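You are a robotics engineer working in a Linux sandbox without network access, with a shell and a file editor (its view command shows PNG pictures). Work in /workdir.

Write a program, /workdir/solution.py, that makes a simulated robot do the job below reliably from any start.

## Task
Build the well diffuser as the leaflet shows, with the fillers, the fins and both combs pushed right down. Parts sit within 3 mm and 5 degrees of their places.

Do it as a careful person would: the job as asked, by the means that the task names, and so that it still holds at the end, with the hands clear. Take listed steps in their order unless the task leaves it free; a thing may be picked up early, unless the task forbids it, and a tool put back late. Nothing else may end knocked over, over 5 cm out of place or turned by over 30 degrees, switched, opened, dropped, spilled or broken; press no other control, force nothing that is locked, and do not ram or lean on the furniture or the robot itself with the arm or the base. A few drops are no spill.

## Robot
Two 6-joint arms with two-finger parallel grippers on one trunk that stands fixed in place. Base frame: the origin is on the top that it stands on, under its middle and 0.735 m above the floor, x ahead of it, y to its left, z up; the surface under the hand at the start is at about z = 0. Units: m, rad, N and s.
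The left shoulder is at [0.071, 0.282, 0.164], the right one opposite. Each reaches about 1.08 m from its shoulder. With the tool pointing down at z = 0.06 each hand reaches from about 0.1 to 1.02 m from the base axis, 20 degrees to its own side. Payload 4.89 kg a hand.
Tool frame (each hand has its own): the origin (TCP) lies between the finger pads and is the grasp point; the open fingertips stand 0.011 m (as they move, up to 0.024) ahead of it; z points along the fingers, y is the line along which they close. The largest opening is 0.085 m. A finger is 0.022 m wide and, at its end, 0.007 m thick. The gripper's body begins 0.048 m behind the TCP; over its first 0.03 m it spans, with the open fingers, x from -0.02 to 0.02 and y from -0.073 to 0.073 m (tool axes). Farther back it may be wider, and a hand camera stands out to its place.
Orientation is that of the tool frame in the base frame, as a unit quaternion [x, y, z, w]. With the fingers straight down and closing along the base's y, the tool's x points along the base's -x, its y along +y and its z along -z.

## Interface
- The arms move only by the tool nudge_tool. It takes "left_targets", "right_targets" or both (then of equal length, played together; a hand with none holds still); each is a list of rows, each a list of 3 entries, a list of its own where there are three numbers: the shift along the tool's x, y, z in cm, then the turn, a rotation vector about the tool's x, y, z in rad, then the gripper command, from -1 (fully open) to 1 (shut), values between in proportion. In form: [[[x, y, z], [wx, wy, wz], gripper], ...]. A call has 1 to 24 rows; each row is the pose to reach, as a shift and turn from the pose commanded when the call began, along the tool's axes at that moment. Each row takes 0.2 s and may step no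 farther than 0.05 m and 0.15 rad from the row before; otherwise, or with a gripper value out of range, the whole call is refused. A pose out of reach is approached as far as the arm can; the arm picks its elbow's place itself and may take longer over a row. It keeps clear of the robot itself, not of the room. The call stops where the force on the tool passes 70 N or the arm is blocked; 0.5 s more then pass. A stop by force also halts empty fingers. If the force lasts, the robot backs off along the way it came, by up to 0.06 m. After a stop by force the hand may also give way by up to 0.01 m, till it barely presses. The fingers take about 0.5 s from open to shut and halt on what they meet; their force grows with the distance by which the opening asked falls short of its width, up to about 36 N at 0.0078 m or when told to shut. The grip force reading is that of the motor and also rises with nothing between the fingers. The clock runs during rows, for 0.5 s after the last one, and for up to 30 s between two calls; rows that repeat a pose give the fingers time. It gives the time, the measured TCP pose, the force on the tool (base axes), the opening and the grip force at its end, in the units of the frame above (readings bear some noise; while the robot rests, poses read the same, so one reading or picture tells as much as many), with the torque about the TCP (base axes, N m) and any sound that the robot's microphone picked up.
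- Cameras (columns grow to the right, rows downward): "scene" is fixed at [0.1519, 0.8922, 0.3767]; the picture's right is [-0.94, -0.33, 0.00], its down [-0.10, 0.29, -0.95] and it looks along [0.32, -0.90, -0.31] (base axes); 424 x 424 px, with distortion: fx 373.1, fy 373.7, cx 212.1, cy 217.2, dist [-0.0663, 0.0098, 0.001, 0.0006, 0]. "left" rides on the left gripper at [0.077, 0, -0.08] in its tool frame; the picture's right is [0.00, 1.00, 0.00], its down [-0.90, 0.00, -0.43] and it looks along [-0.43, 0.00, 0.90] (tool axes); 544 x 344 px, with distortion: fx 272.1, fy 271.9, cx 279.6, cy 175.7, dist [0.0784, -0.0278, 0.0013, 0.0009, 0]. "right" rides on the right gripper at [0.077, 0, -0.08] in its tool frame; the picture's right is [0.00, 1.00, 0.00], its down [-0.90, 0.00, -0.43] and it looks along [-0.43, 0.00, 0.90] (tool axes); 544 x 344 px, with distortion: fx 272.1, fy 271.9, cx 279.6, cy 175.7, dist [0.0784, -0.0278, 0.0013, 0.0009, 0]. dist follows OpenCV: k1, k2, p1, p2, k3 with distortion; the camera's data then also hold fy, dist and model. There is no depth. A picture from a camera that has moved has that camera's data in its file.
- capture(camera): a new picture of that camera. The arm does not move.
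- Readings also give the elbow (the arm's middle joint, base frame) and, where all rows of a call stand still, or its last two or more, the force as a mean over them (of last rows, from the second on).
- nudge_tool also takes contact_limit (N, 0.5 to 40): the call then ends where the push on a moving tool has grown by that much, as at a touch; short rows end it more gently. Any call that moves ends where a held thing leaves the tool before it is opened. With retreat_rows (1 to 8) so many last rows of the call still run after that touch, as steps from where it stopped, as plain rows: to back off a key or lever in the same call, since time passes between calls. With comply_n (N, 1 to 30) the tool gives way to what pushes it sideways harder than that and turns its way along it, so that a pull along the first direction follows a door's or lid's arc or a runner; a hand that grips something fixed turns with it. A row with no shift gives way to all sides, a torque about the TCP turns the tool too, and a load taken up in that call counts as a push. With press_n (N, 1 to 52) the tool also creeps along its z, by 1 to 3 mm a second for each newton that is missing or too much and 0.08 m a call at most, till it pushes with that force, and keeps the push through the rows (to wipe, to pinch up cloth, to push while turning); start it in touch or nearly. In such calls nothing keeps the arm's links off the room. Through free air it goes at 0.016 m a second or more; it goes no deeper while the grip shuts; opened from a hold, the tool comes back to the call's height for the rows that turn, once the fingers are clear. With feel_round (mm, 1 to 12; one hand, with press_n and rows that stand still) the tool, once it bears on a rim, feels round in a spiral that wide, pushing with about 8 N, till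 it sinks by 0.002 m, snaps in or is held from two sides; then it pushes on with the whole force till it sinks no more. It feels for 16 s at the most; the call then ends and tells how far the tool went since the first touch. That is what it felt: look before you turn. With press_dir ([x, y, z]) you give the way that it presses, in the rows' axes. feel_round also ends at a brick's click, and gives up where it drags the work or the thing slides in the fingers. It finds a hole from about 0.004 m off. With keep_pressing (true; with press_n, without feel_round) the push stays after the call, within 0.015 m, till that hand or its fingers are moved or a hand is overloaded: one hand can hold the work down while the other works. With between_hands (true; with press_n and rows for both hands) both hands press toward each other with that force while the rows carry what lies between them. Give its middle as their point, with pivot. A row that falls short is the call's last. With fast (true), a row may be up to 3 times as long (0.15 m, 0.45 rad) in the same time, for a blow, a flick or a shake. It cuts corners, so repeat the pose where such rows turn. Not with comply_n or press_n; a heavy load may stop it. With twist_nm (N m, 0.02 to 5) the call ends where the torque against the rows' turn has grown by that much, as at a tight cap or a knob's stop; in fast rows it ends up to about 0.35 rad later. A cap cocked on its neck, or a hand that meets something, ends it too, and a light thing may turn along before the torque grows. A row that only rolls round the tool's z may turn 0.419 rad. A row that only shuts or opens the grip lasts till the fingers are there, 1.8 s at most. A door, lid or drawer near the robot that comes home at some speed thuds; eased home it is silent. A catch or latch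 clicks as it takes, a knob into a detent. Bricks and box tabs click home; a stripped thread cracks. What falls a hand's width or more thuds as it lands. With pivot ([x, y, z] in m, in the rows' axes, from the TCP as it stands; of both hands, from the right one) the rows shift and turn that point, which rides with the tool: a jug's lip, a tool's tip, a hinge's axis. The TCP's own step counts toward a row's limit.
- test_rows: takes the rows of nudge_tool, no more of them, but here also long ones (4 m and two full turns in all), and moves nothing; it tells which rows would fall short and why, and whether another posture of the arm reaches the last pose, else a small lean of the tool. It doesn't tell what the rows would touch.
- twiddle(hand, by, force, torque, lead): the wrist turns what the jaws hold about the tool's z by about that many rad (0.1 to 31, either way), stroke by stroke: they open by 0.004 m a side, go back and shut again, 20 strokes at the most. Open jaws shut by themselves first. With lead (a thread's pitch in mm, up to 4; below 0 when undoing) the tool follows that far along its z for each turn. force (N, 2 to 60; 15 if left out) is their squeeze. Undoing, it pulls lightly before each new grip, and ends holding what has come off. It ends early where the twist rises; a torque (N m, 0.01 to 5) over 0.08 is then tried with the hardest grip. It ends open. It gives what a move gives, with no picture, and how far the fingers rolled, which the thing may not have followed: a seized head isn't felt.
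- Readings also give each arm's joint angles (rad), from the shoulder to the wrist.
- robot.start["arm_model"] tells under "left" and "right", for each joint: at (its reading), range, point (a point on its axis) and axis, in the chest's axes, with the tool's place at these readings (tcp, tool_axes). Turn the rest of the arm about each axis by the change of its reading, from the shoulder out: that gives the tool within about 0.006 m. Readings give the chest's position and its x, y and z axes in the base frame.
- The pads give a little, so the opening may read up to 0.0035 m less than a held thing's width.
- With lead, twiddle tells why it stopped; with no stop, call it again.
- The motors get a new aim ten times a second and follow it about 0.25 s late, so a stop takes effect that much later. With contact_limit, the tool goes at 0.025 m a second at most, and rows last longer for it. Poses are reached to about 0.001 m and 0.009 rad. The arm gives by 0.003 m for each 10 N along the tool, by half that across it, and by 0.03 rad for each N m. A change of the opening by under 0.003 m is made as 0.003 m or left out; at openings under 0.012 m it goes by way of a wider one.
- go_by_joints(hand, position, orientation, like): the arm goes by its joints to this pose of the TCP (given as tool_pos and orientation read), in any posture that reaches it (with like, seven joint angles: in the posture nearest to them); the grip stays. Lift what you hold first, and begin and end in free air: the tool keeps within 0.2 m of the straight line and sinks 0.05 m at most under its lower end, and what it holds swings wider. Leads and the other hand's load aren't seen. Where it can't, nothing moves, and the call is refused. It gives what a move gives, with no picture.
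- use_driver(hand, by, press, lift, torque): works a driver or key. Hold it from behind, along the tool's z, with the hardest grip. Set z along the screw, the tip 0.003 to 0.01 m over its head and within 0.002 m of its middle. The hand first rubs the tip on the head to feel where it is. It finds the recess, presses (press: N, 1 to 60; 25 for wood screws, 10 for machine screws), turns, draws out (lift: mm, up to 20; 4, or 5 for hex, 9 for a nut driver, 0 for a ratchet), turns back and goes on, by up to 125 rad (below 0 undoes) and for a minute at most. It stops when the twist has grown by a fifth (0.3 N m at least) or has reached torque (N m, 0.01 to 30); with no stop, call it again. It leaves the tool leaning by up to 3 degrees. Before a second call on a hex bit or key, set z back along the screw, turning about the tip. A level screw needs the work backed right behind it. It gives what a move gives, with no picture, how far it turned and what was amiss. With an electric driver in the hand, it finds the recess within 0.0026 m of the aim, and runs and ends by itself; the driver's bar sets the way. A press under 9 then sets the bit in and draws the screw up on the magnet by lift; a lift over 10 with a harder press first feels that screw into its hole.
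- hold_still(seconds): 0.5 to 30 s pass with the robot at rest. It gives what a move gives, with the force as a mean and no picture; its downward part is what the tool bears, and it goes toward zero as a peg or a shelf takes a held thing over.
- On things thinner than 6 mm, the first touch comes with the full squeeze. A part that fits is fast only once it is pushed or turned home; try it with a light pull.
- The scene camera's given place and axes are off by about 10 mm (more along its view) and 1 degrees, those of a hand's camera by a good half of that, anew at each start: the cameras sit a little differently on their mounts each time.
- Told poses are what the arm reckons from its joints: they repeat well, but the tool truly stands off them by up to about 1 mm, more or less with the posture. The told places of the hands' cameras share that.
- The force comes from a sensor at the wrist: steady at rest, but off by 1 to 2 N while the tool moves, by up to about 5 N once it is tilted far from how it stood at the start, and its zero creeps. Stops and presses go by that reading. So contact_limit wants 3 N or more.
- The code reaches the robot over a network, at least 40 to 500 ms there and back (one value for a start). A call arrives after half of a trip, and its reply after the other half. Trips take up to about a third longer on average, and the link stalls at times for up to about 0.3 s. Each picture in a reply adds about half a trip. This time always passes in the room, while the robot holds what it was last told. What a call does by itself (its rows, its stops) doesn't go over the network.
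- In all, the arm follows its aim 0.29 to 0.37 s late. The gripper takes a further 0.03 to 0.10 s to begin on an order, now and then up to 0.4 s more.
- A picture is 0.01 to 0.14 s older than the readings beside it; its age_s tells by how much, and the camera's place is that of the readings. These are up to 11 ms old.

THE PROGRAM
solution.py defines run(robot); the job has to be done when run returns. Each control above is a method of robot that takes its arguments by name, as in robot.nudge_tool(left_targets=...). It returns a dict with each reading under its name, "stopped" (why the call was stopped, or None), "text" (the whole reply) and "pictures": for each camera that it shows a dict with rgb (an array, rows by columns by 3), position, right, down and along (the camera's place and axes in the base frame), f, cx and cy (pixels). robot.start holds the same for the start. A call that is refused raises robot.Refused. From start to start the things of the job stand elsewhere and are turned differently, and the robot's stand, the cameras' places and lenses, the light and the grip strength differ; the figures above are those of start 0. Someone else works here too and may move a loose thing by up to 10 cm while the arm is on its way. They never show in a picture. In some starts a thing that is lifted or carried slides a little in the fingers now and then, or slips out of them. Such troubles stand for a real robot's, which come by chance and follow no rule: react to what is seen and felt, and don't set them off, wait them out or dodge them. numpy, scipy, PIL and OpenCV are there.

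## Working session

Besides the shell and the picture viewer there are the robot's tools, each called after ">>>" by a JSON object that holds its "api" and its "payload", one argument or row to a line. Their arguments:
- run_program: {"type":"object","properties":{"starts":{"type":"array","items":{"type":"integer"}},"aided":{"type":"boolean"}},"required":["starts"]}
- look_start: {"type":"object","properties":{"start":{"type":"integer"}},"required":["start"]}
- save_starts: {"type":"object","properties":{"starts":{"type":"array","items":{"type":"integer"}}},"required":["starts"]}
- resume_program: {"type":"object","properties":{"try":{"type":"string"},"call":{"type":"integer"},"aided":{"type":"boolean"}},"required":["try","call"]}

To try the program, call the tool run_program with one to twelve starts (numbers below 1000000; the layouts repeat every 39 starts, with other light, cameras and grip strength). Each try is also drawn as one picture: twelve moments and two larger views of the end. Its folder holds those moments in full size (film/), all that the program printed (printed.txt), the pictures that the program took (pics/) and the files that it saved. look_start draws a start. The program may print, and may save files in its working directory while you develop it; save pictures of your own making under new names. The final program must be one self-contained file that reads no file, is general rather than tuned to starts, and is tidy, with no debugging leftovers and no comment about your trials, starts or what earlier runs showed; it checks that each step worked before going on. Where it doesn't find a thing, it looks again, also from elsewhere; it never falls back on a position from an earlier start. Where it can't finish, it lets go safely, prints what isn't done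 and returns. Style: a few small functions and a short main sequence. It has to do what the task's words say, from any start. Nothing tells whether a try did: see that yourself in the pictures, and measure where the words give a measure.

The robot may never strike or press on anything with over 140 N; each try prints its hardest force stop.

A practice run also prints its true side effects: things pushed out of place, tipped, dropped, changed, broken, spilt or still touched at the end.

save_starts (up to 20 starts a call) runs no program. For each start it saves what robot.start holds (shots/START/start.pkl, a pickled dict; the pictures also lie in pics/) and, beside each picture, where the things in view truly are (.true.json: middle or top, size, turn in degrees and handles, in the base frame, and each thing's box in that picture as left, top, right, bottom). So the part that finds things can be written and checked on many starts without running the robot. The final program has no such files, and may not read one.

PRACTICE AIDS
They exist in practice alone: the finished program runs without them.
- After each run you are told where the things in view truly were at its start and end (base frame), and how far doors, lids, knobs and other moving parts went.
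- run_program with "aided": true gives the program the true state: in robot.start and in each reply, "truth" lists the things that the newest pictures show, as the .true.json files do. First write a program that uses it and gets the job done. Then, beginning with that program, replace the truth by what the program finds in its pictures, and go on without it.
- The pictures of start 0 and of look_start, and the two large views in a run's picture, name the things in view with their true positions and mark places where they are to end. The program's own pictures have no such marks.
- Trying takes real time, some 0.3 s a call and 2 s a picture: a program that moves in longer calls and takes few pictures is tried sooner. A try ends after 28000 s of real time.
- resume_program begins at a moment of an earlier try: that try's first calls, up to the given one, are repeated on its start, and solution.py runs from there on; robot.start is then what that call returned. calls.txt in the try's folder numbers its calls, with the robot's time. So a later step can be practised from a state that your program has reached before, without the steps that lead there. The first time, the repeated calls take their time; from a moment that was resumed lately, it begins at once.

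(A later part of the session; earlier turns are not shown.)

```bash
cd /workdir; ls; wc -l src/*; cat src/a_base.py src/b_vision.py
```

```text
__pycache__
dev
pics
runs
shots
solution.py
src
start0
   61 src/a_base.py
  231 src/b_vision.py
  178 src/c_things.py
  152 src/d_arm.py
  210 src/e_bench.py
  203 src/f_job.py
 1035 total
import cv2
import numpy as np
from scipy import ndimage
from scipy.optimize import least_squares
from scipy.spatial.transform import Rotation

FULL_OPENING = 0.085
CAMERA_TILT = np.radians(25.5)


def pose(at=(0, 0, 0), turn=(0, 0, 0)):
    """A 4 x 4 pose from a place and a rotation vector."""
    T = np.eye(4)
    T[:3, :3] = Rotation.from_rotvec(turn).as_matrix()
    T[:3, 3] = at
    return T


def flat(x, y, z, yaw):
    return pose((x, y, z), (0, 0, yaw))


def shift(x=0.0, y=0.0, z=0.0):
    return pose((x, y, z))


def inv(T):
    return np.linalg.inv(T)


def apply(T, points):
    return np.asarray(points) @ T[:3, :3].T + T[:3, 3]


def turn_of(T):
    return Rotation.from_matrix(T[:3, :3]).as_rotvec()


def yaw_of(T):
    """Heading of a pose, read from its y axis so that it ignores pitch."""
    return np.arctan2(-T[0, 1], T[1, 1])


def wrap(angle):
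    return (angle + np.pi) % (2 * np.pi) - np.pi


def hand_down(at, yaw=0.0, pitch=0.0, roll=0.0):
    """The tool pointing down; at yaw 0 it closes along y with its camera on the -x side."""
    T = pose(at)
    T[:3, :3] = Rotation.from_euler("ZYX", [yaw, np.pi + pitch, -roll]).as_matrix()
    return T


def between(A, B, s):
    T = A @ pose(turn=s * turn_of(inv(A) @ B))
    T[:3, 3] = (1 - s) * A[:3, 3] + s * B[:3, 3]
    return T


CAMERA_MOUNT = pose((0.077, 0, -0.08), (0, -CAMERA_TILT, 0)) @ pose(turn=(0, 0, np.pi / 2))


# ---------------------------------------------------------------- shapes

CORNERS = np.array([[x, y, z] for x in (-0.5, 0.5) for y in (-0.5, 0.5) for z in (-0.5, 0.5)])


class Box:
    """A block of some size whose middle has some pose."""

    def __init__(self, size, place):
        self.size, self.place = np.array(size, float), place

    def moved(self, T):
        return Box(self.size, T @ self.place)

    def corners(self):
        return apply(self.place, CORNERS * self.size)

    def hides(self, eye, points):
        """Which of the points it covers from the eye."""
        back = inv(self.place)
        eye = apply(back, eye)
        rays = apply(back, points) - eye + 1e-12
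        ends = (-self.size / 2 - eye) / rays, (self.size / 2 - eye) / rays
        enter, leave = np.minimum(*ends).max(1), np.maximum(*ends).min(1)
        return (enter < leave) & (enter < 1) & (leave > 0)

    def distance(self, points):
        outside = np.abs(apply(inv(self.place), points)) - self.size / 2
        return np.linalg.norm(np.maximum(outside, 0), axis=-1)

    def edges(self, eye):
        """Its edges that face the eye."""
        eye = apply(inv(self.place), eye)
        found = []
        for axis in range(3):
            for side in CORNERS[CORNERS[:, axis] < 0] * 2:
                if any(side[k] * eye[k] > self.size[k] / 2 for k in range(3) if k != axis):
                    start = side * self.size / 2
                    found.append(edge(*apply(self.place, [start, start + np.eye(3)[axis] * self.size])))
        return np.vstack(found)


def edge(start, end, brighter=(0, 0, 0), spacing=0.004):
    """Samples of a straight edge: rows of point, direction and, if known, its brighter side."""
    start, end = np.array(start), np.array(end)
    length = np.linalg.norm(end - start)
    n = max(int(length / spacing), 2)
    inset = min(0.002 / length, 0.4)
    points = start + np.linspace(inset, 1 - inset, n)[:, None] * (end - start)
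    return np.hstack([points, np.tile((end - start) / length, (n, 1)), np.tile(brighter, (n, 1))])


def finger_boxes(opening):
    boxes = []
    for side in (-1, 1):
        boxes.append(Box((0.024, 0.016, 0.075), shift(0, side * (opening / 2 + 0.0075), -0.0125)))
        boxes.append(Box((0.036, 0.024, 0.07), shift(0, side * (opening / 2 + 0.014), -0.047)))
        boxes.append(Box((0.04, 0.04, 0.05), shift(0, side * 0.045, -0.06)))
    return boxes


# ---------------------------------------------------------------- pictures

class View:
    """A picture from a hand's camera, in linear light and balanced on the bench top."""

    def __init__(self, picture, mount, opening):
        told = np.eye(4)
        told[:3] = np.column_stack([picture[key] for key in ("right", "down", "along", "position")])
        self.tool = told @ inv(CAMERA_MOUNT)
        self.mount = mount
        self.lens = np.array([[picture["f"], 0, picture["cx"]], [0, picture["fy"], picture["cy"]], [0, 0, 1]])
        self.distortion = np.array(picture["dist"], float)
        self.fingers = [box.moved(self.tool) for box in finger_boxes(opening)]
        light = (picture["rgb"].astype(np.float32) / 255) ** GAMMA + 1e-3
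        red, green, blue = cv2.split(np.log(cv2.blur(light, (3, 3))))
        tint = np.dstack([red - green, blue - green, green])
        self.white = bench_tint(tint)
        self.warm, self.cool, self.bright = cv2.split(tint - self.white)
        self.light = cv2.GaussianBlur(light / np.exp(self.white[2] + (*self.white[:1], 0, self.white[1])), (0, 0), 0.6)
        self.light = self.light.astype(np.float32)

    @property
    def camera(self):
        return self.tool @ self.mount

    @property
    def eye(self):
        return self.camera[:3, 3]

    def project(self, points):
        seen = apply(inv(self.camera), points)
        x, y = np.moveaxis(seen[..., :2] / np.maximum(seen[..., 2:], 1e-3), -1, 0)
        k1, k2, p1, p2, k3 = self.distortion
        r = np.minimum(x * x + y * y, 2.0)
        gain = 1 + r * (k1 + r * (k2 + r * k3))
        gain = gain + 2 * p1 * np.clip(y, -2, 2) + 2 * p2 * np.clip(x, -2, 2)
        bent = np.stack([x * gain + p2 * r, y * gain + p1 * r], -1)
        return np.clip(bent * np.diag(self.lens)[:2] + self.lens[:2, 2], -1e4, 1e4)

    def ground(self, pixel, height):
        """Where a pixel's ray meets a level plane."""
        x, y = cv2.undistortPoints(np.array([[pixel]], float), self.lens, self.distortion)[0, 0]
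        ray = self.camera[:3, :3] @ (x, y, 1)
        return self.eye + ray * (height - self.eye[2]) / min(ray[2], -1e-3)

    def inside(self, pixels, margin=2):
        return np.all((pixels > margin) & (pixels < np.array(self.warm.shape[::-1]) - 1 - margin), -1)

    def covered(self, boxes):
        """Mask of the pixels that these boxes take up."""
        mask = np.zeros(self.warm.shape, np.uint8)
        for box in boxes:
            points = apply(box.place, LATTICE * box.size)
            points = points[apply(inv(self.camera), points)[:, 2] > 0.01]
            if len(points) > 2:
                cv2.fillConvexPoly(mask, cv2.convexHull(self.project(points).round().astype(np.int32)), 1)
        return mask > 0

    def wood(self, kind):
        """Mask of the pixels that have the colour of a kind of wood."""
        warm, cool, bright = self.warm, self.cool, self.bright
        rules = {
            "beech": lambda: (warm > 0.3) & (warm < 0.62) & (cool < -0.7 * warm) & (cool > -1.5 * warm) & (bright > -1.5),
            "yellow": lambda: (warm > 0.55) & (warm < 1.15) & (cool < -1.1) & (bright > -3),
            "red": lambda: (warm > 1.1) & (cool > -0.75 * warm),
            "walnut": lambda: (warm > 0.45) & (warm < 1.15) & (cool < -0.15) & (cool > -1.1 * warm) & (bright < -1.5),
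            "walnut top": lambda: self.wood("walnut") & (bright > -3.1),
            "ply": lambda: (warm > 0.1) & (warm < 0.55) & (cool < -0.18) & (cool < -1.25 * warm),
            "ply top": lambda: (warm > 0.1) & (warm < 0.36) & (cool < -0.16) & (bright > -1.1),
            "any": lambda: (warm > 0.1) & (cool < -0.16),
        }
        return rules[kind]()


LATTICE = np.stack(np.meshgrid(*[np.linspace(-0.5, 0.5, 5)] * 3), -1).reshape(-1, 3)
GAMMA = 2.2


def bench_tint(tint):
    """The commonest pale, nearly grey colour of a picture."""
    pale = tint[(np.abs(tint[..., 0]) < 0.3) & (np.abs(tint[..., 1] + 0.15) < 0.35) & (tint[..., 2] > -2.2)]
    return np.median(pale, 0) if len(pale) else np.zeros(3, np.float32)


def sample(image, pixels, outside=0.0):
    pixels = pixels.astype(np.float32)
    return cv2.remap(image, pixels[..., 0], pixels[..., 1], cv2.INTER_LINEAR, borderValue=outside)


def locate(view, evidence, boxes, near, reach, yaws, cell, rim=0.008):
    """Slide and turn the outline of upright boxes over a mask; gives the best match and its pose."""
    corners = [box.corners() for box in boxes]
    top = max(c[:, 2].max() for c in corners)
    eye = view.eye - (*near[:2], 0)
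    outlines = []
    for yaw in yaws:
        turned = apply(flat(0, 0, 0, yaw), np.array(corners))
        outlines.append(eye[:2] + (turned - eye)[..., :2] * (top - eye[2]) / (turned[..., 2:] - eye[2]))
    half, slack = int((np.abs(outlines).max() + rim) / cell) + 2, int(reach / cell)
    ticks = np.arange(-half - slack, half + slack + 1) * cell
    grid = np.dstack([*np.meshgrid(near[0] + ticks, near[1] + ticks), np.full((len(ticks),) * 2, top)])
    chart = sample(evidence, view.project(grid), 0.5)
    disc = cv2.getStructuringElement(cv2.MORPH_ELLIPSE, (2 * round(rim / cell) + 1,) * 2)
    best = -1.0, None
    for yaw, outline in zip(yaws, outlines):
        body = np.zeros((2 * half + 1,) * 2, np.uint8)
        for points in outline:
            cv2.fillConvexPoly(body, cv2.convexHull(((points / cell + half) * 16).astype(np.int32)), 1, shift=4)
        ring = cv2.dilate(body, disc) - body
        stencil = (body / body.sum() - 0.8 * ring / ring.sum()).astype(np.float32)
        _, score, _, (column, row) = cv2.minMaxLoc(cv2.matchTemplate(chart, stencil, cv2.TM_CCORR))
        if score > best[0]:
            best = score, flat(near[0] + (column - slack) * cell, near[1] + (row - slack) * cell, 0, yaw)
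    return best


def match_edges(view, samples, place, others, reach):
    """For each visible edge sample, the edge found across it in the picture."""
    points = apply(place, samples[:, :3])
    pixels = view.project(points)
    visible = view.inside(pixels, 3)
    for box in [*view.fingers, *others]:
        visible &= ~box.hides(view.eye, points)
    samples, points, pixels = samples[visible], points[visible], pixels[visible]
    if len(samples) == 0:
        return np.zeros((0, 3)), np.zeros((0, 2)), np.zeros((0, 2)), 0
    along, brighter = (view.project(points + 1e-3 * samples[:, k:k + 3] @ place[:3, :3].T) - pixels for k in (3, 6))
    along /= np.linalg.norm(along, axis=1, keepdims=True) + 1e-9
    across = along[:, ::-1] * (1, -1)
    sign = np.sign(np.sum(across * brighter, 1).round(6))[:, None]
    steps = np.arange(-reach - 1, reach + 1.1, 0.5)
    line = pixels[:, None] + steps[:, None] * across[:, None]
    profile = np.mean([sample(view.light, line + k * along[:, None]) for k in (-1, 0, 1)], 0)
    slope = (profile[:, 2:] - profile[:, :-2])
    level = profile.mean(1, keepdims=True)
    strength = np.linalg.norm(slope / (level + 0.3 * level.mean(2, keepdims=True)), axis=2)
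    contrast = np.linalg.norm(slope / (profile[:, 2:] + profile[:, :-2] + 0.02), axis=2)
    contrast *= slope[..., 1] * sign >= 0
    peaks = (strength[:, 1:-1] >= strength[:, :-2]) & (strength[:, 1:-1] > strength[:, 2:])
    merit = peaks * contrast[:, 1:-1] * np.exp(-0.5 * (steps[2:-2] / reach) ** 2)
    rows, k = np.arange(len(samples)), merit.argmax(1)
    before, at, after = (strength[rows, k + j] for j in range(3))
    offset = steps[k + 2] + 0.25 * (before - after) / np.minimum(before - 2 * at + after, -1e-9)
    found = pixels + offset[:, None] * across
    good = (merit[rows, k] > 0.04) & view.inside(found)
    return samples[good, :3], found[good], across[good], len(samples)


def align(views, edges, unpack, spread, reaches, others=lambda place: ()):
    """Adjust some parameters until a thing's edges lie on those in the pictures.

    unpack turns the parameters into the thing's pose, spread is how far each may plausibly go.
    Gives the pose, the share of edge samples that fit, and how well each parameter is fixed."""
    spread = np.array(spread)
    x = np.zeros(len(spread))

    def misfit(x):
        place = unpack(x * spread)
        return np.concatenate([np.sum((view.project(apply(place, points)) - found) * across, 1)
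                               for view, (points, found, across, _) in zip(views, matches)] + [0.3 * x])

    for reach in reaches:
        place = unpack(x * spread)
        matches = [match_edges(view, edges(apply(inv(place), view.eye)), place, others(place), reach) for view in views]
        fit = least_squares(misfit, x, loss="cauchy", f_scale=max(reach / 5, 0.4), diff_step=None, max_nfev=15)
        x = fit.x
    share = np.sum(np.abs(fit.fun[:-len(x)]) < 0.8) / max(sum(match[3] for match in matches), 20)
    return unpack(x * spread), share, spread * np.sqrt(np.diag(np.linalg.pinv(fit.jac.T @ fit.jac)))
```

```bash
cd /workdir; cat src/c_things.py
```

```text
# ---------------------------------------------------------------- the board

BOARD = Box((0.276, 0.152, 0.018), shift(z=0.009))
BOARD_TOP = 0.018
PITCH = 0.034
GROOVE_WIDTH, GROOVE_LENGTH = 0.0048, 0.131
HALF_TURN = np.radians(np.arange(0, 180, 4.0))


def groove_edges():
    found = []
    for x in (np.arange(8) - 3.5) * PITCH:
        for side in (-1, 1):
            wall, end = x + side * GROOVE_WIDTH / 2, side * GROOVE_LENGTH / 2
            found.append(edge((wall, -0.062, BOARD_TOP), (wall, 0.062, BOARD_TOP), (side, 0, 0), 0.008))
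            found.append(edge((x - 0.002, end, BOARD_TOP), (x + 0.002, end, BOARD_TOP), (0, side, 0), 0.0013))
    return np.vstack(found)


def board_edges(eye):
    outline = BOARD.edges(eye)
    return np.vstack([groove_edges(), outline[outline[:, 2] > BOARD_TOP - 1e-6]])


def dowels(board):
    return [Box((0.009, 0.009, 0.013), board @ shift(well * PITCH, y, 0.0255))
            for well in (-3, -1, 0, 1, 3) for y in (-0.03, 0.03)]


def blobs(view, mask, height, least):
    """Middle and radius, on a level plane, of the patches of a mask that are big enough."""
    labels, _ = ndimage.label(mask)
    for k, window in enumerate(ndimage.find_objects(labels)):
        if np.sum(labels[window] == k + 1) > 30:
            rows, columns = window
            ends = np.array([view.ground((c, r), height) for c in (columns.start, columns.stop) for r in (rows.start, rows.stop)])
            radius = np.linalg.norm(ends - ends.mean(0), axis=1).max()
            if least < radius < 0.5:
                yield ends.mean(0), radius


def evidence(view, kind, hidden=()):
    return np.where(view.covered([*view.fingers, *hidden]), 0.5, view.wood(kind)).astype(np.float32)


def calibrate(views, board, fitted):
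    """Where the camera really sits on the hand, and the board, from several views of the board."""
    mount = views[-1].mount

    def unpack(x):
        for view in views:
            view.mount = mount @ pose(x[3:6], x[6:])
        return board @ flat(x[0], x[1], 0, x[2])

    spread = [0.02, 0.02, 0.05] + [0.005, 0.005, 0.03] + [0.005] * 3
    return align(views, board_edges, unpack, spread, (10, 7, 4, 2, 2),
                 lambda place: dowels(place) + [box.moved(place) for box in fitted])


# ---------------------------------------------------------------- the parts

KINDS = {  # size (long side first, then the gripped one), wood, height of the middle as laid out
    "low filler": ((0.1, 0.029, 0.024), "yellow", 0.012),
    "middling filler": ((0.1, 0.029, 0.036), "red", 0.018),
    "high filler": ((0.1, 0.029, 0.048), "walnut", 0.024),
    "fin": ((0.13, 0.004, 0.074), "ply", 0.045),
    "comb": ((0.266, 0.006, 0.064), "walnut", 0.040),
}
ROWS = {"fin": (8, 0.028, (0.08, 0.23, 0.026)), "comb": (2, 0.036, (0.16, 0.064, 0.026))}  # count, spacing, stand


class Part(Box):
    def __init__(self, kind, place):
        super().__init__(KINDS[kind][0], place)
        self.kind, self.wood, self.thin = kind, KINDS[kind][1], kind in ROWS

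    def moved(self, T):
        return Part(self.kind, T @ self.place)

    def top(self):
        """Its upper face, as a box with no height."""
        return Box((*self.size[:2], 0), self.place @ shift(z=self.size[2] / 2))

    def own_edges(self, eye):
        """Edge samples in its own frame; of a thin part only those round the top."""
        if not self.thin:
            return Box(self.size, np.eye(4)).edges(eye)
        x, y, z = self.size / 2
        run = 0.047 if self.kind == "fin" else x
        return np.vstack([edge((-run, s * y, z), (run, s * y, z), spacing=0.003) for s in (-1, 1)] + [self.marks(eye)])

    def marks(self, eye):
        """The edges across a thin part's top, which tell how it lies lengthwise."""
        x, y, z = self.size / 2
        found = []
        for s in (-1, 1):
            if self.kind == "comb":
                across = [(x, 1)]
            else:
                across = [(x, -1 if s * eye[0] > x + 0.004 else 0), (0.0594, 1), (0.0486, -1)]
            found += [edge((s * at, -y, z), (s * at, y, z), (s * side, 0, 0), 0.001) for at, side in across]
        return np.vstack(found)


def fit_pose(view, edges, place, spread, others, reaches):
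    """Refine a pose on one picture; spread gives the freedom along and about its own axes."""
    return align([view], edges, lambda x: place @ pose(x[:3], x[3:]), spread, reaches, lambda _: others)


LEVEL = (0.01, 0.01, 1e-6, 1e-6, 1e-6, 0.1)


def standing(kind, count):
    """One filler, or a row of fins or combs, as laid out about the origin."""
    spacing = ROWS[kind][1] if kind in ROWS else 0
    return [Part(kind, shift(0, (k - (count - 1) / 2) * spacing, KINDS[kind][2])) for k in range(count)]


def locate_parts(view, parts, near, reach, yaws, hidden):
    """Match a group of standing parts, given about the origin, to a picture near some place."""
    thin, wood = parts[0].thin, parts[0].wood
    mask = evidence(view, wood + " top" * thin, hidden)
    boxes = [part.top() for part in parts] if thin else parts
    score, place = locate(view, mask, boxes, near, reach, yaws, 0.002)
    yaws = yaw_of(place) + np.radians(np.arange(-4, 4.1, 1))
    return locate(view, mask, boxes, place[:2, 3], 0.006, yaws, 0.001)


def sightings(view, kind, count, hidden):
    """Scored guesses at where a kind of part stands in a picture."""
    parts = standing(kind, count)
    mask = view.wood(parts[0].wood) & ~view.covered([*view.fingers, *hidden])
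    mask = ndimage.binary_closing(ndimage.binary_opening(mask, iterations=2 - parts[0].thin), iterations=3)
    length = parts[0].size[0]
    for near, radius in blobs(view, mask, KINDS[kind][2], 0.25 * length):
        yield locate_parts(view, parts, near, max(radius - 0.4 * length, 0.03) + 0.03 * parts[0].thin, HALF_TURN, hidden)


def locate_one(view, part, hidden):
    """Match one standing part to a picture, close to where it is thought to be."""
    alone = part.moved(inv(flat(*part.place[:2, 3], 0, yaw_of(part.place))))
    mask = evidence(view, part.wood + " top" * part.thin, hidden)
    yaws = yaw_of(part.place) + np.radians(np.arange(-6, 6.1, 0.5 if part.thin else 2))
    box, reach, rim = (alone.top(), 0.012, 0.005) if part.thin else (alone, 0.025, 0.008)
    score, place = locate(view, mask, [box], part.place[:2, 3], reach, yaws, 0.0008, rim)
    return score, place @ alone.place


def slide_to_marks(view, part, reach):
    """Shift a thin part's pose lengthwise to where the edges across its top show best."""
    marks = part.marks(apply(inv(part.place), view.eye))
    marks = marks[np.any(marks[:, 6:], axis=1)]
    slides = np.arange(-reach, reach, 0.0002)
    points = marks[None, :, :3] + slides[:, None, None] * (1, 0, 0)
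    light = np.log(view.light[..., 1])
    light[view.covered(view.fingers)] = np.nan
    bright, dark = (sample(light, view.project(apply(part.place, points + s * marks[:, 6:])), np.nan) for s in (7e-4, -7e-4))
    steps = np.nan_to_num(np.clip(bright - dark, -0.3, 0.3 if part.kind == "fin" else 2))
    return part.place @ shift(slides[np.argmax(steps.sum(1))])


def fit_part(view, part, spread, others, slide=0.012):
    place = slide_to_marks(view, part, slide) if part.thin else part.place
    return fit_pose(view, part.own_edges, place, spread, others, (3, 2, 2) if part.thin else (6, 4, 2, 2))


def home(kind, x=0.0, y=0.0):
    """A part's pose in the board's frame."""
    foot = 0.008 if kind == "fin" else BOARD_TOP
    return flat(x, y, foot + KINDS[kind][0][2] / 2, 0 if kind == "comb" else np.pi / 2)


LEAFLET = [(kind, home(kind, side * well * PITCH)) for kind, well in (("low filler", 3), ("middling filler", 1)) for side in (-1, 1)]
LEAFLET += [("high filler", home("high filler"))]
LEAFLET += [("fin", home("fin", (groove - 3.5) * PITCH)) for groove in range(8)]
LEAFLET += [("comb", home("comb", y=side * 0.054)) for side in (-1, 1)]
```

```bash
cd /workdir; cat src/d_arm.py src/e_bench.py
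```

```text
# ---------------------------------------------------------------- one arm

FINGERTIP = 0.0235
WRIST_OFFSET = 0.134
TRAVEL_HEIGHT = 0.2
HIGH = 0.42


class Stuck(Exception):
    """The job cannot go on."""


class Arm:
    def __init__(self, robot, side):
        self.robot, self.side = robot, side
        self.base = np.array(robot.start["arm_model"][side]["point"][0][:2])
        self.out = np.sign(self.base[1])
        self.mount, self.calibrated = CAMERA_MOUNT, False
        self.opening = FULL_OPENING
        self.bias = np.zeros(3)
        self.parked = None
        self.read(robot.start)
        self.aim = self.tool  # the pose last commanded, from which rows count

    def read(self, reply):
        def get(name):
            return np.array(reply[f"{self.side}_{name}"], float)

        self.tool = pose(get("tool_pos") + self.bias, Rotation.from_quat(get("orientation")).as_rotvec())
        self.force, self.width = get("ft_force"), float(get("grip_width"))
        self.stopped = reply["stopped"]

    def look(self):
        view = View(self.robot.capture(camera=self.side)["pictures"][self.side], self.mount, self.width)
        self.bias += 0.5 * (view.tool[:3, 3] - self.tool[:3, 3])
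        self.tool = view.tool
        return view

    def rows(self, poses):
        grip = float(np.clip(1 - 2 * self.opening / FULL_OPENING, -1, 1))
        rows, last = [], np.zeros(3)
        for T in poses:
            step = inv(self.aim) @ T
            turn = turn_of(step)
            if np.linalg.norm(turn - last) > np.pi:
                turn *= 1 - 2 * np.pi / np.linalg.norm(turn)
            rows.append([(100 * step[:3, 3]).tolist(), turn.tolist(), grip])
            last = turn
        return {f"{self.side}_targets": rows}

    def move(self, *goals, pace=0.04, **options):
        """Go straight through some poses; False if the arm was stopped or fell short."""
        poses, last = [], self.aim
        for goal in goals:
            step = inv(last) @ goal
            n = int(max(np.linalg.norm(step[:3, 3]) / pace, np.linalg.norm(turn_of(step)) / 0.13)) + 1
            poses += [between(last, goal, (k + 1) / n) for k in range(n)]
            last = goal
        self.parked = None
        while poses:
            turns = [np.linalg.norm(turn_of(inv(self.aim) @ T)) for T in poses[:24]]
            n = next((k for k, turn in enumerate(turns) if turn > 2.5), len(turns))
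            self.read(self.robot.nudge_tool(**self.rows(poses[:n]), **options))
            self.aim, poses = self.tool if self.stopped else poses[n - 1], poses[n:]
            miss = inv(self.tool) @ self.aim
            if self.stopped or np.linalg.norm(miss[:3, 3]) > 0.015 or np.linalg.norm(turn_of(miss)) > 0.05:
                if "contact_limit" not in options: note("move ended", self.stopped, miss[:3, 3] * 1e3)  #D
                return False
        return True

    def settle(self, goal):
        """Go to a pose in free air, and correct the landing as far as the arm's steps allow."""
        self.move(goal)
        for _ in range(3):
            slip, turn = (self.tool - goal)[:3, 3], turn_of(self.tool @ inv(goal))
            slip, turn = slip * (np.abs(slip) > 0.00065), turn * (np.abs(turn) > 0.0055)
            if not slip.any() and not turn.any():
                break
            aim = pose(turn=0.6 * turn) @ self.aim
            aim[:3, 3] = self.aim[:3, 3] + 0.6 * slip
            self.aim = aim
            self.move(goal)

    def fingers(self, opening):
        self.opening = opening
        self.move(self.aim)

    def heading(self, T):
        """Direction of the arm's plane with the tool at T."""
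        wrist = apply(T, (0, 0, -0.242))[:2] - self.base
        return np.arctan2(wrist[1], wrist[0]) + self.out * np.arcsin(min(WRIST_OFFSET / np.linalg.norm(wrist), 1))

    def facing(self, heading, ahead, height):
        """The upright tool pose that has the arm's plane in that direction."""
        at = apply(flat(*self.base, 0, heading), (ahead, -self.out * WRIST_OFFSET, height))
        return hand_down(at, heading)

    def shoulder(self, heading):
        """Where the shoulder's housing hangs, low over the bench."""
        return apply(flat(*self.base, 0, heading), (0, -self.out * 0.138, 0))[:2]

    def route(self, goal, height, start=None):
        """Waypoints up to a height, over and round the arm's own foot, and down to the goal."""
        start = self.aim if start is None else start
        ends = [backed_off(T, max(height - T[2, 3], 0) / max(-T[2, 2], 0.7)) for T in (start, goal)]
        yaws = [self.heading(T) + wrap(yaw_of(T) - self.heading(T)) for T in (start, goal)]
        tilts = [flat(0, 0, 0, -yaw_of(T)) @ T for T in ends]
        a, b = (complex(*(T[:2, 3] - self.base)) for T in ends)
        way = []
        for s in np.linspace(0, 1, min(int(max(abs(b - a) / 0.12, abs(yaws[1] - yaws[0]) / 0.5)), 9) + 2):
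            spot = (1 - s) * a + s * b
            if abs(np.angle(b) - np.angle(a)) > 1.5:
                spot = abs(spot) * np.exp(1j * ((1 - s) * np.angle(a) + s * np.angle(b)))
            if 0 < s < 1:
                spot *= max(1, 0.32 / abs(spot))
            T = flat(0, 0, 0, (1 - s) * yaws[0] + s * yaws[1]) @ between(*tilts, s)
            T[:3, 3] = *(self.base + (spot.real, spot.imag)), (1 - s) * ends[0][2, 3] + s * ends[1][2, 3]
            way.append(T)
        return way + [goal]

    def reaches(self, way):
        try:
            return "every row is in reach" in self.robot.test_rows(**self.rows(way))["text"]
        except self.robot.Refused:
            return False


def backed_off(T, distance):
    return T @ shift(z=-distance)


def raised(T, height):
    return shift(z=height) @ T


def aimed(at, distance, yaw, pitch):
    """The tool pose whose camera has a point in the free upper part of its picture."""
    T = hand_down((0, 0, 0), yaw, pitch)
    T[:3, 3] = np.array(at) - apply(T @ CAMERA_MOUNT, distance * np.array([0, -0.14, 0.99]))
    return T


def hand_boxes(opening):
    """The room that the hand takes up, in the tool's frame."""
    boxes = [Box((0.08, 0.11, 0.2), shift(z=-0.15)), Box((0.05, 0.06, 0.04), shift(0.08, 0, -0.09))]
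    for side in (-1, 1):
        boxes.append(Box((0.022, 0.007, 0.02), shift(0, side * (opening / 2 + 0.0035), FINGERTIP - 0.01)))
        boxes.append(Box((0.024, 0.015, 0.03), shift(0, side * (opening / 2 + 0.0075), -0.006)))
        boxes.append(Box((0.04, 0.04, 0.035), shift(0, side * (opening / 4 + 0.03), -0.0375)))
    return boxes


# ---------------------------------------------------------------- the bench

SURVEY = [(0.3, 0.25), (0.28, -0.2), (0.42, -0.35), (0.25, -0.7), (0.45, 0.1), (0.12, -0.12), (0.3, 0.65), (0.45, -0.7)]
MAST = (0.0, 0.0)


class Bench:
    """What is known of the things on the bench, and the two arms that work there."""

    def __init__(self, robot):
        self.arms = [Arm(robot, "left"), Arm(robot, "right")]
        self.board = None
        self.fitted = []  # in the board's frame
        self.loose = []
        self.stands = {}
        self.misread = []  # places where a part seemed to be and was not

    def assembly(self):
        return [] if self.board is None else [box.moved(self.board) for box in (BOARD, *self.fitted)]

    def solids(self, without=None):
        return [box for box in (*self.assembly(), *self.loose, *self.stands.values()) if box is not without]

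    def other(self, arm):
        return self.arms[arm is self.arms[0]]

    def nearest_first(self, at):
        return sorted(self.arms, key=lambda arm: np.linalg.norm(arm.base - at[:2]))

    # ------------------------------------------------------------ room to move

    def shoulder_free(self, arm, headings, without=None):
        """Whether the shoulder's housing misses the tall parts while the arm turns through these headings."""
        swept = np.array([(*arm.shoulder(h), 0.077) for h in np.arange(min(headings), max(headings) + 0.05, 0.05)])
        return all(box.distance(swept).min() > 0.028 for box in self.solids(without) if box.corners()[:, 2].max() > 0.077)

    def load_free(self, arm, way, load):
        """Whether a held part misses the robot's own columns along a way."""
        other = self.other(arm)
        columns = [MAST, arm.base, other.base, other.shoulder(other.heading(other.tool))]
        for A, B in zip(way, way[1:]):
            for T in (between(A, B, s) for s in (0.33, 0.67, 1)):
                box = load.moved(T)
                spots = [(*spot, box.place[2, 3]) for spot in (*columns, arm.shoulder(arm.heading(T)))]
                if box.distance(spots).min() < 0.08:
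                    return False
        return True

    def hand_room(self, T, opening, without=None):
        """The least gap between the hand and the bench top or any known thing."""
        hand = [box.moved(T) for box in hand_boxes(opening)]
        gaps = [box.corners()[:, 2].min() for box in hand]
        for thing in self.solids(without):
            if thing.distance(T[:3, 3]) < 0.2:
                points = thing.edges(thing.place[:3, 3] + (0, 0, 1))[:, :3]
                gaps += [box.distance(points).min() for box in hand]
        return min(gaps)

    def way_to(self, arm, goal, height=TRAVEL_HEIGHT, load=None, beyond=(), without=None):
        """A way that the arm can take to a pose and on through some more, or None."""
        for hub in (None, arm.facing(-0.3 * arm.out, 0.4, height + 0.05)):
            way = arm.route(goal, height) if hub is None else arm.route(hub, height) + arm.route(goal, height, hub)
            whole = [*way, *beyond]
            if not self.shoulder_free(arm, [arm.heading(T) for T in whole], without):
                return None
            if (load is None or self.load_free(arm, whole, load)) and arm.reaches(whole):
                return way
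        return None

    def travel(self, arm, goal, height=TRAVEL_HEIGHT, load=None):
        way = self.way_to(arm, goal, height, load)
        return way is not None and arm.move(*way)

    def park(self, arm, turn=1.3):
        """Swing an arm up and outwards, as far as its shoulder has room."""
        if arm.parked == turn:
            return
        now = arm.heading(arm.tool)
        if self.board is None:
            heading = arm.out * max(arm.out * now, 0)
        else:
            headings = arm.out * np.arange(turn, -0.5, -0.1)
            heading = next((h for h in headings if self.shoulder_free(arm, [now, h - 0.05, h + 0.05])), now)
        if not any(self.travel(arm, arm.facing(heading, 0.5, HIGH), height) for height in (0.3, TRAVEL_HEIGHT, HIGH)):
            raise Stuck(f"the {arm.side} arm cannot make room")
        arm.parked = turn

    def take_over(self, arm, turn=1.3):
        self.park(self.other(arm), turn)

    # ------------------------------------------------------------ finding things

    def overviews(self, first=None):
        """Pictures from high up, over one spot after another."""
        for spot in ([] if first is None else [first[:2]]) + SURVEY:
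            for arm in self.nearest_first(np.array(spot)):
                self.take_over(arm)
                arm.opening = 0.016
                if any(self.travel(arm, aimed((*spot, 0), 0.54, yaw, 0.35), 0.32) for yaw in (0, -1.0 * arm.out)):
                    yield arm, arm.look()
                    break

    def spot_board(self, view):
        """Take the board's pose from a picture that shows enough of it."""
        mask = evidence(view, "any" if self.fitted else "beech")
        for near, _ in blobs(view, ndimage.binary_closing(mask > 0.7, iterations=2), BOARD_TOP, 0.1):
            score, place = locate(view, mask, [BOARD, *self.fitted], near, 0.12, HALF_TURN, 0.004, 0.012)
            if score > 0.75:
                if self.board is not None and abs(wrap(yaw_of(place) - yaw_of(self.board))) > np.pi / 2:
                    place = place @ flat(0, 0, 0, np.pi)
                others = [box.moved(place) for box in self.fitted]
                _, share, _ = fit_pose(view, board_edges, place, (0.01, 0.01, 0.02, 1e-6, 1e-6, 0.1), others, (5, 4, 3, 2))
                note("board sighted", score, share, place[:2, 3])  #D
                if share > 0.5:
                    self.board = place
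                    return True
        return False

    def spot_parts(self, view, kind):
        """Add the parts of a kind that a picture shows to the loose ones."""
        missing = self.missing(kind)
        known = [box for box in self.solids() if getattr(box, "kind", None) != kind and box is not self.stands.get(kind)]
        count = missing if kind in ROWS else 1
        for score, place in sorted(sightings(view, kind, count, known), key=lambda sighting: -sighting[0]):
            taken = [part.place[:2, 3] for part in self.loose if part.kind == kind] + self.misread
            note("sighting", kind, score, place[:2, 3])  #D
            if score > (0.5 if kind in ROWS else 0.72) and self.missing(kind) \
                    and all(np.linalg.norm(place[:2, 3] - spot) > 0.03 for spot in taken):
                self.loose += [part.moved(place) for part in standing(kind, count)]
                if kind in ROWS and count == ROWS[kind][0]:
                    self.stands[kind] = Box(ROWS[kind][2], place @ shift(z=ROWS[kind][2][2] / 2))

    def missing(self, kind):
        return sum(want == kind for want, _ in LEAFLET) - sum(part.kind == kind for part in (*self.fitted, *self.loose))

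    def survey(self):
        """Find the board, learn from it how the cameras sit, and find the parts."""
        seen = []
        for arm, view in self.overviews():
            seen.append((arm, view))
            if self.board is None and not self.spot_board(view):
                continue
            while seen:
                arm, view = seen.pop()
                self.calibrate(arm)
                view.mount = arm.mount
                for kind in ("fin", "comb", "low filler", "middling filler", "high filler"):
                    if self.missing(kind):
                        self.spot_parts(view, kind)
            if not any(self.missing(kind) for kind in KINDS):
                break
        if self.board is None:
            raise Stuck("the board was not found")

    def search(self, kind, first=None):
        for _, view in self.overviews(first):
            self.spot_parts(view, kind)
            if any(part.kind == kind for part in self.loose):
                return
        raise Stuck(f"no {kind} was found")

    def calibrate(self, arm):
        """Look at the board from several sides to learn how this hand's camera sits."""
        if arm.calibrated or np.linalg.norm(self.board[:2, 3] - arm.base) > 0.85:
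            return arm.calibrated
        self.take_over(arm)
        arm.opening = 0.016
        towards = np.arctan2(*(self.board[:2, 3] - arm.base)[::-1])
        views = []
        for yaw, pitch, distance, aside in [(0, 0.35, 0.42, 0), (0.6, 0.3, 0.3, -0.08), (1.4, 0.3, 0.24, 0),
                                            (0, -0.1, 0.24, 0.06), (-1.3, 0.3, 0.24, 0), (-0.6, 0, 0.26, 0)]:
            at = apply(flat(*self.board[:3, 3], towards), (0, aside, BOARD_TOP))
            if len(views) < 5 and self.travel(arm, aimed(at, distance, towards + yaw, pitch), 0.16):
                view = arm.look()
                if not views and not self.spot_board(view):
                    continue
                board, share, _ = calibrate(views + [view], self.board, self.fitted)
                note("calibrating", arm.side, len(views), share, board[:2, 3], yaw_of(board), (inv(CAMERA_MOUNT) @ view.mount)[:3, 3] * 1e3)  #D
                views.append(view)
                if share > 0.85:
                    self.board, arm.mount = board, view.mount
                else:
                    views = []
        arm.calibrated = len(views) >= 4
        return arm.calibrated

    def sight_board(self, view, hidden=()):
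        """Measure the board anew; False if it is not about where it was."""
        fitted = self.assembly()[1:]
        for reaches in ((4, 2, 2), (12, 8, 4, 2, 2)):
            board, share, loose = fit_pose(view, board_edges, self.board, LEVEL, [*fitted, *dowels(self.board), *hidden], reaches)
            note("board", share, loose[[0, 1, 5]] * 1e3, (inv(self.board) @ board)[:2, 3] * 1e3, yaw_of(inv(self.board) @ board) * 1e3)  #D
            if share > 0.7 and loose[:2].max() < 0.001:
                self.board = board
                return True
        return False

    def sight_part(self, view, part):
        """Measure a standing part anew from close by; False if it is not about where it was."""
        hidden = self.assembly()
        score, place = locate_one(view, part, hidden)
        others = [box for box in self.solids(part) if box not in self.stands.values()]
        place, share, loose = fit_part(view, Part(part.kind, place), LEVEL, others)
        note("part", part.kind, score, share, loose[[0, 1, 5]] * 1e3, (inv(part.place) @ place)[:2, 3] * 1e3, yaw_of(inv(part.place) @ place) * 1e3)  #D
        if score > 0.5 and share > 0.6 and loose[0] < 0.002:
            part.place = place
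            return True
        return False
```

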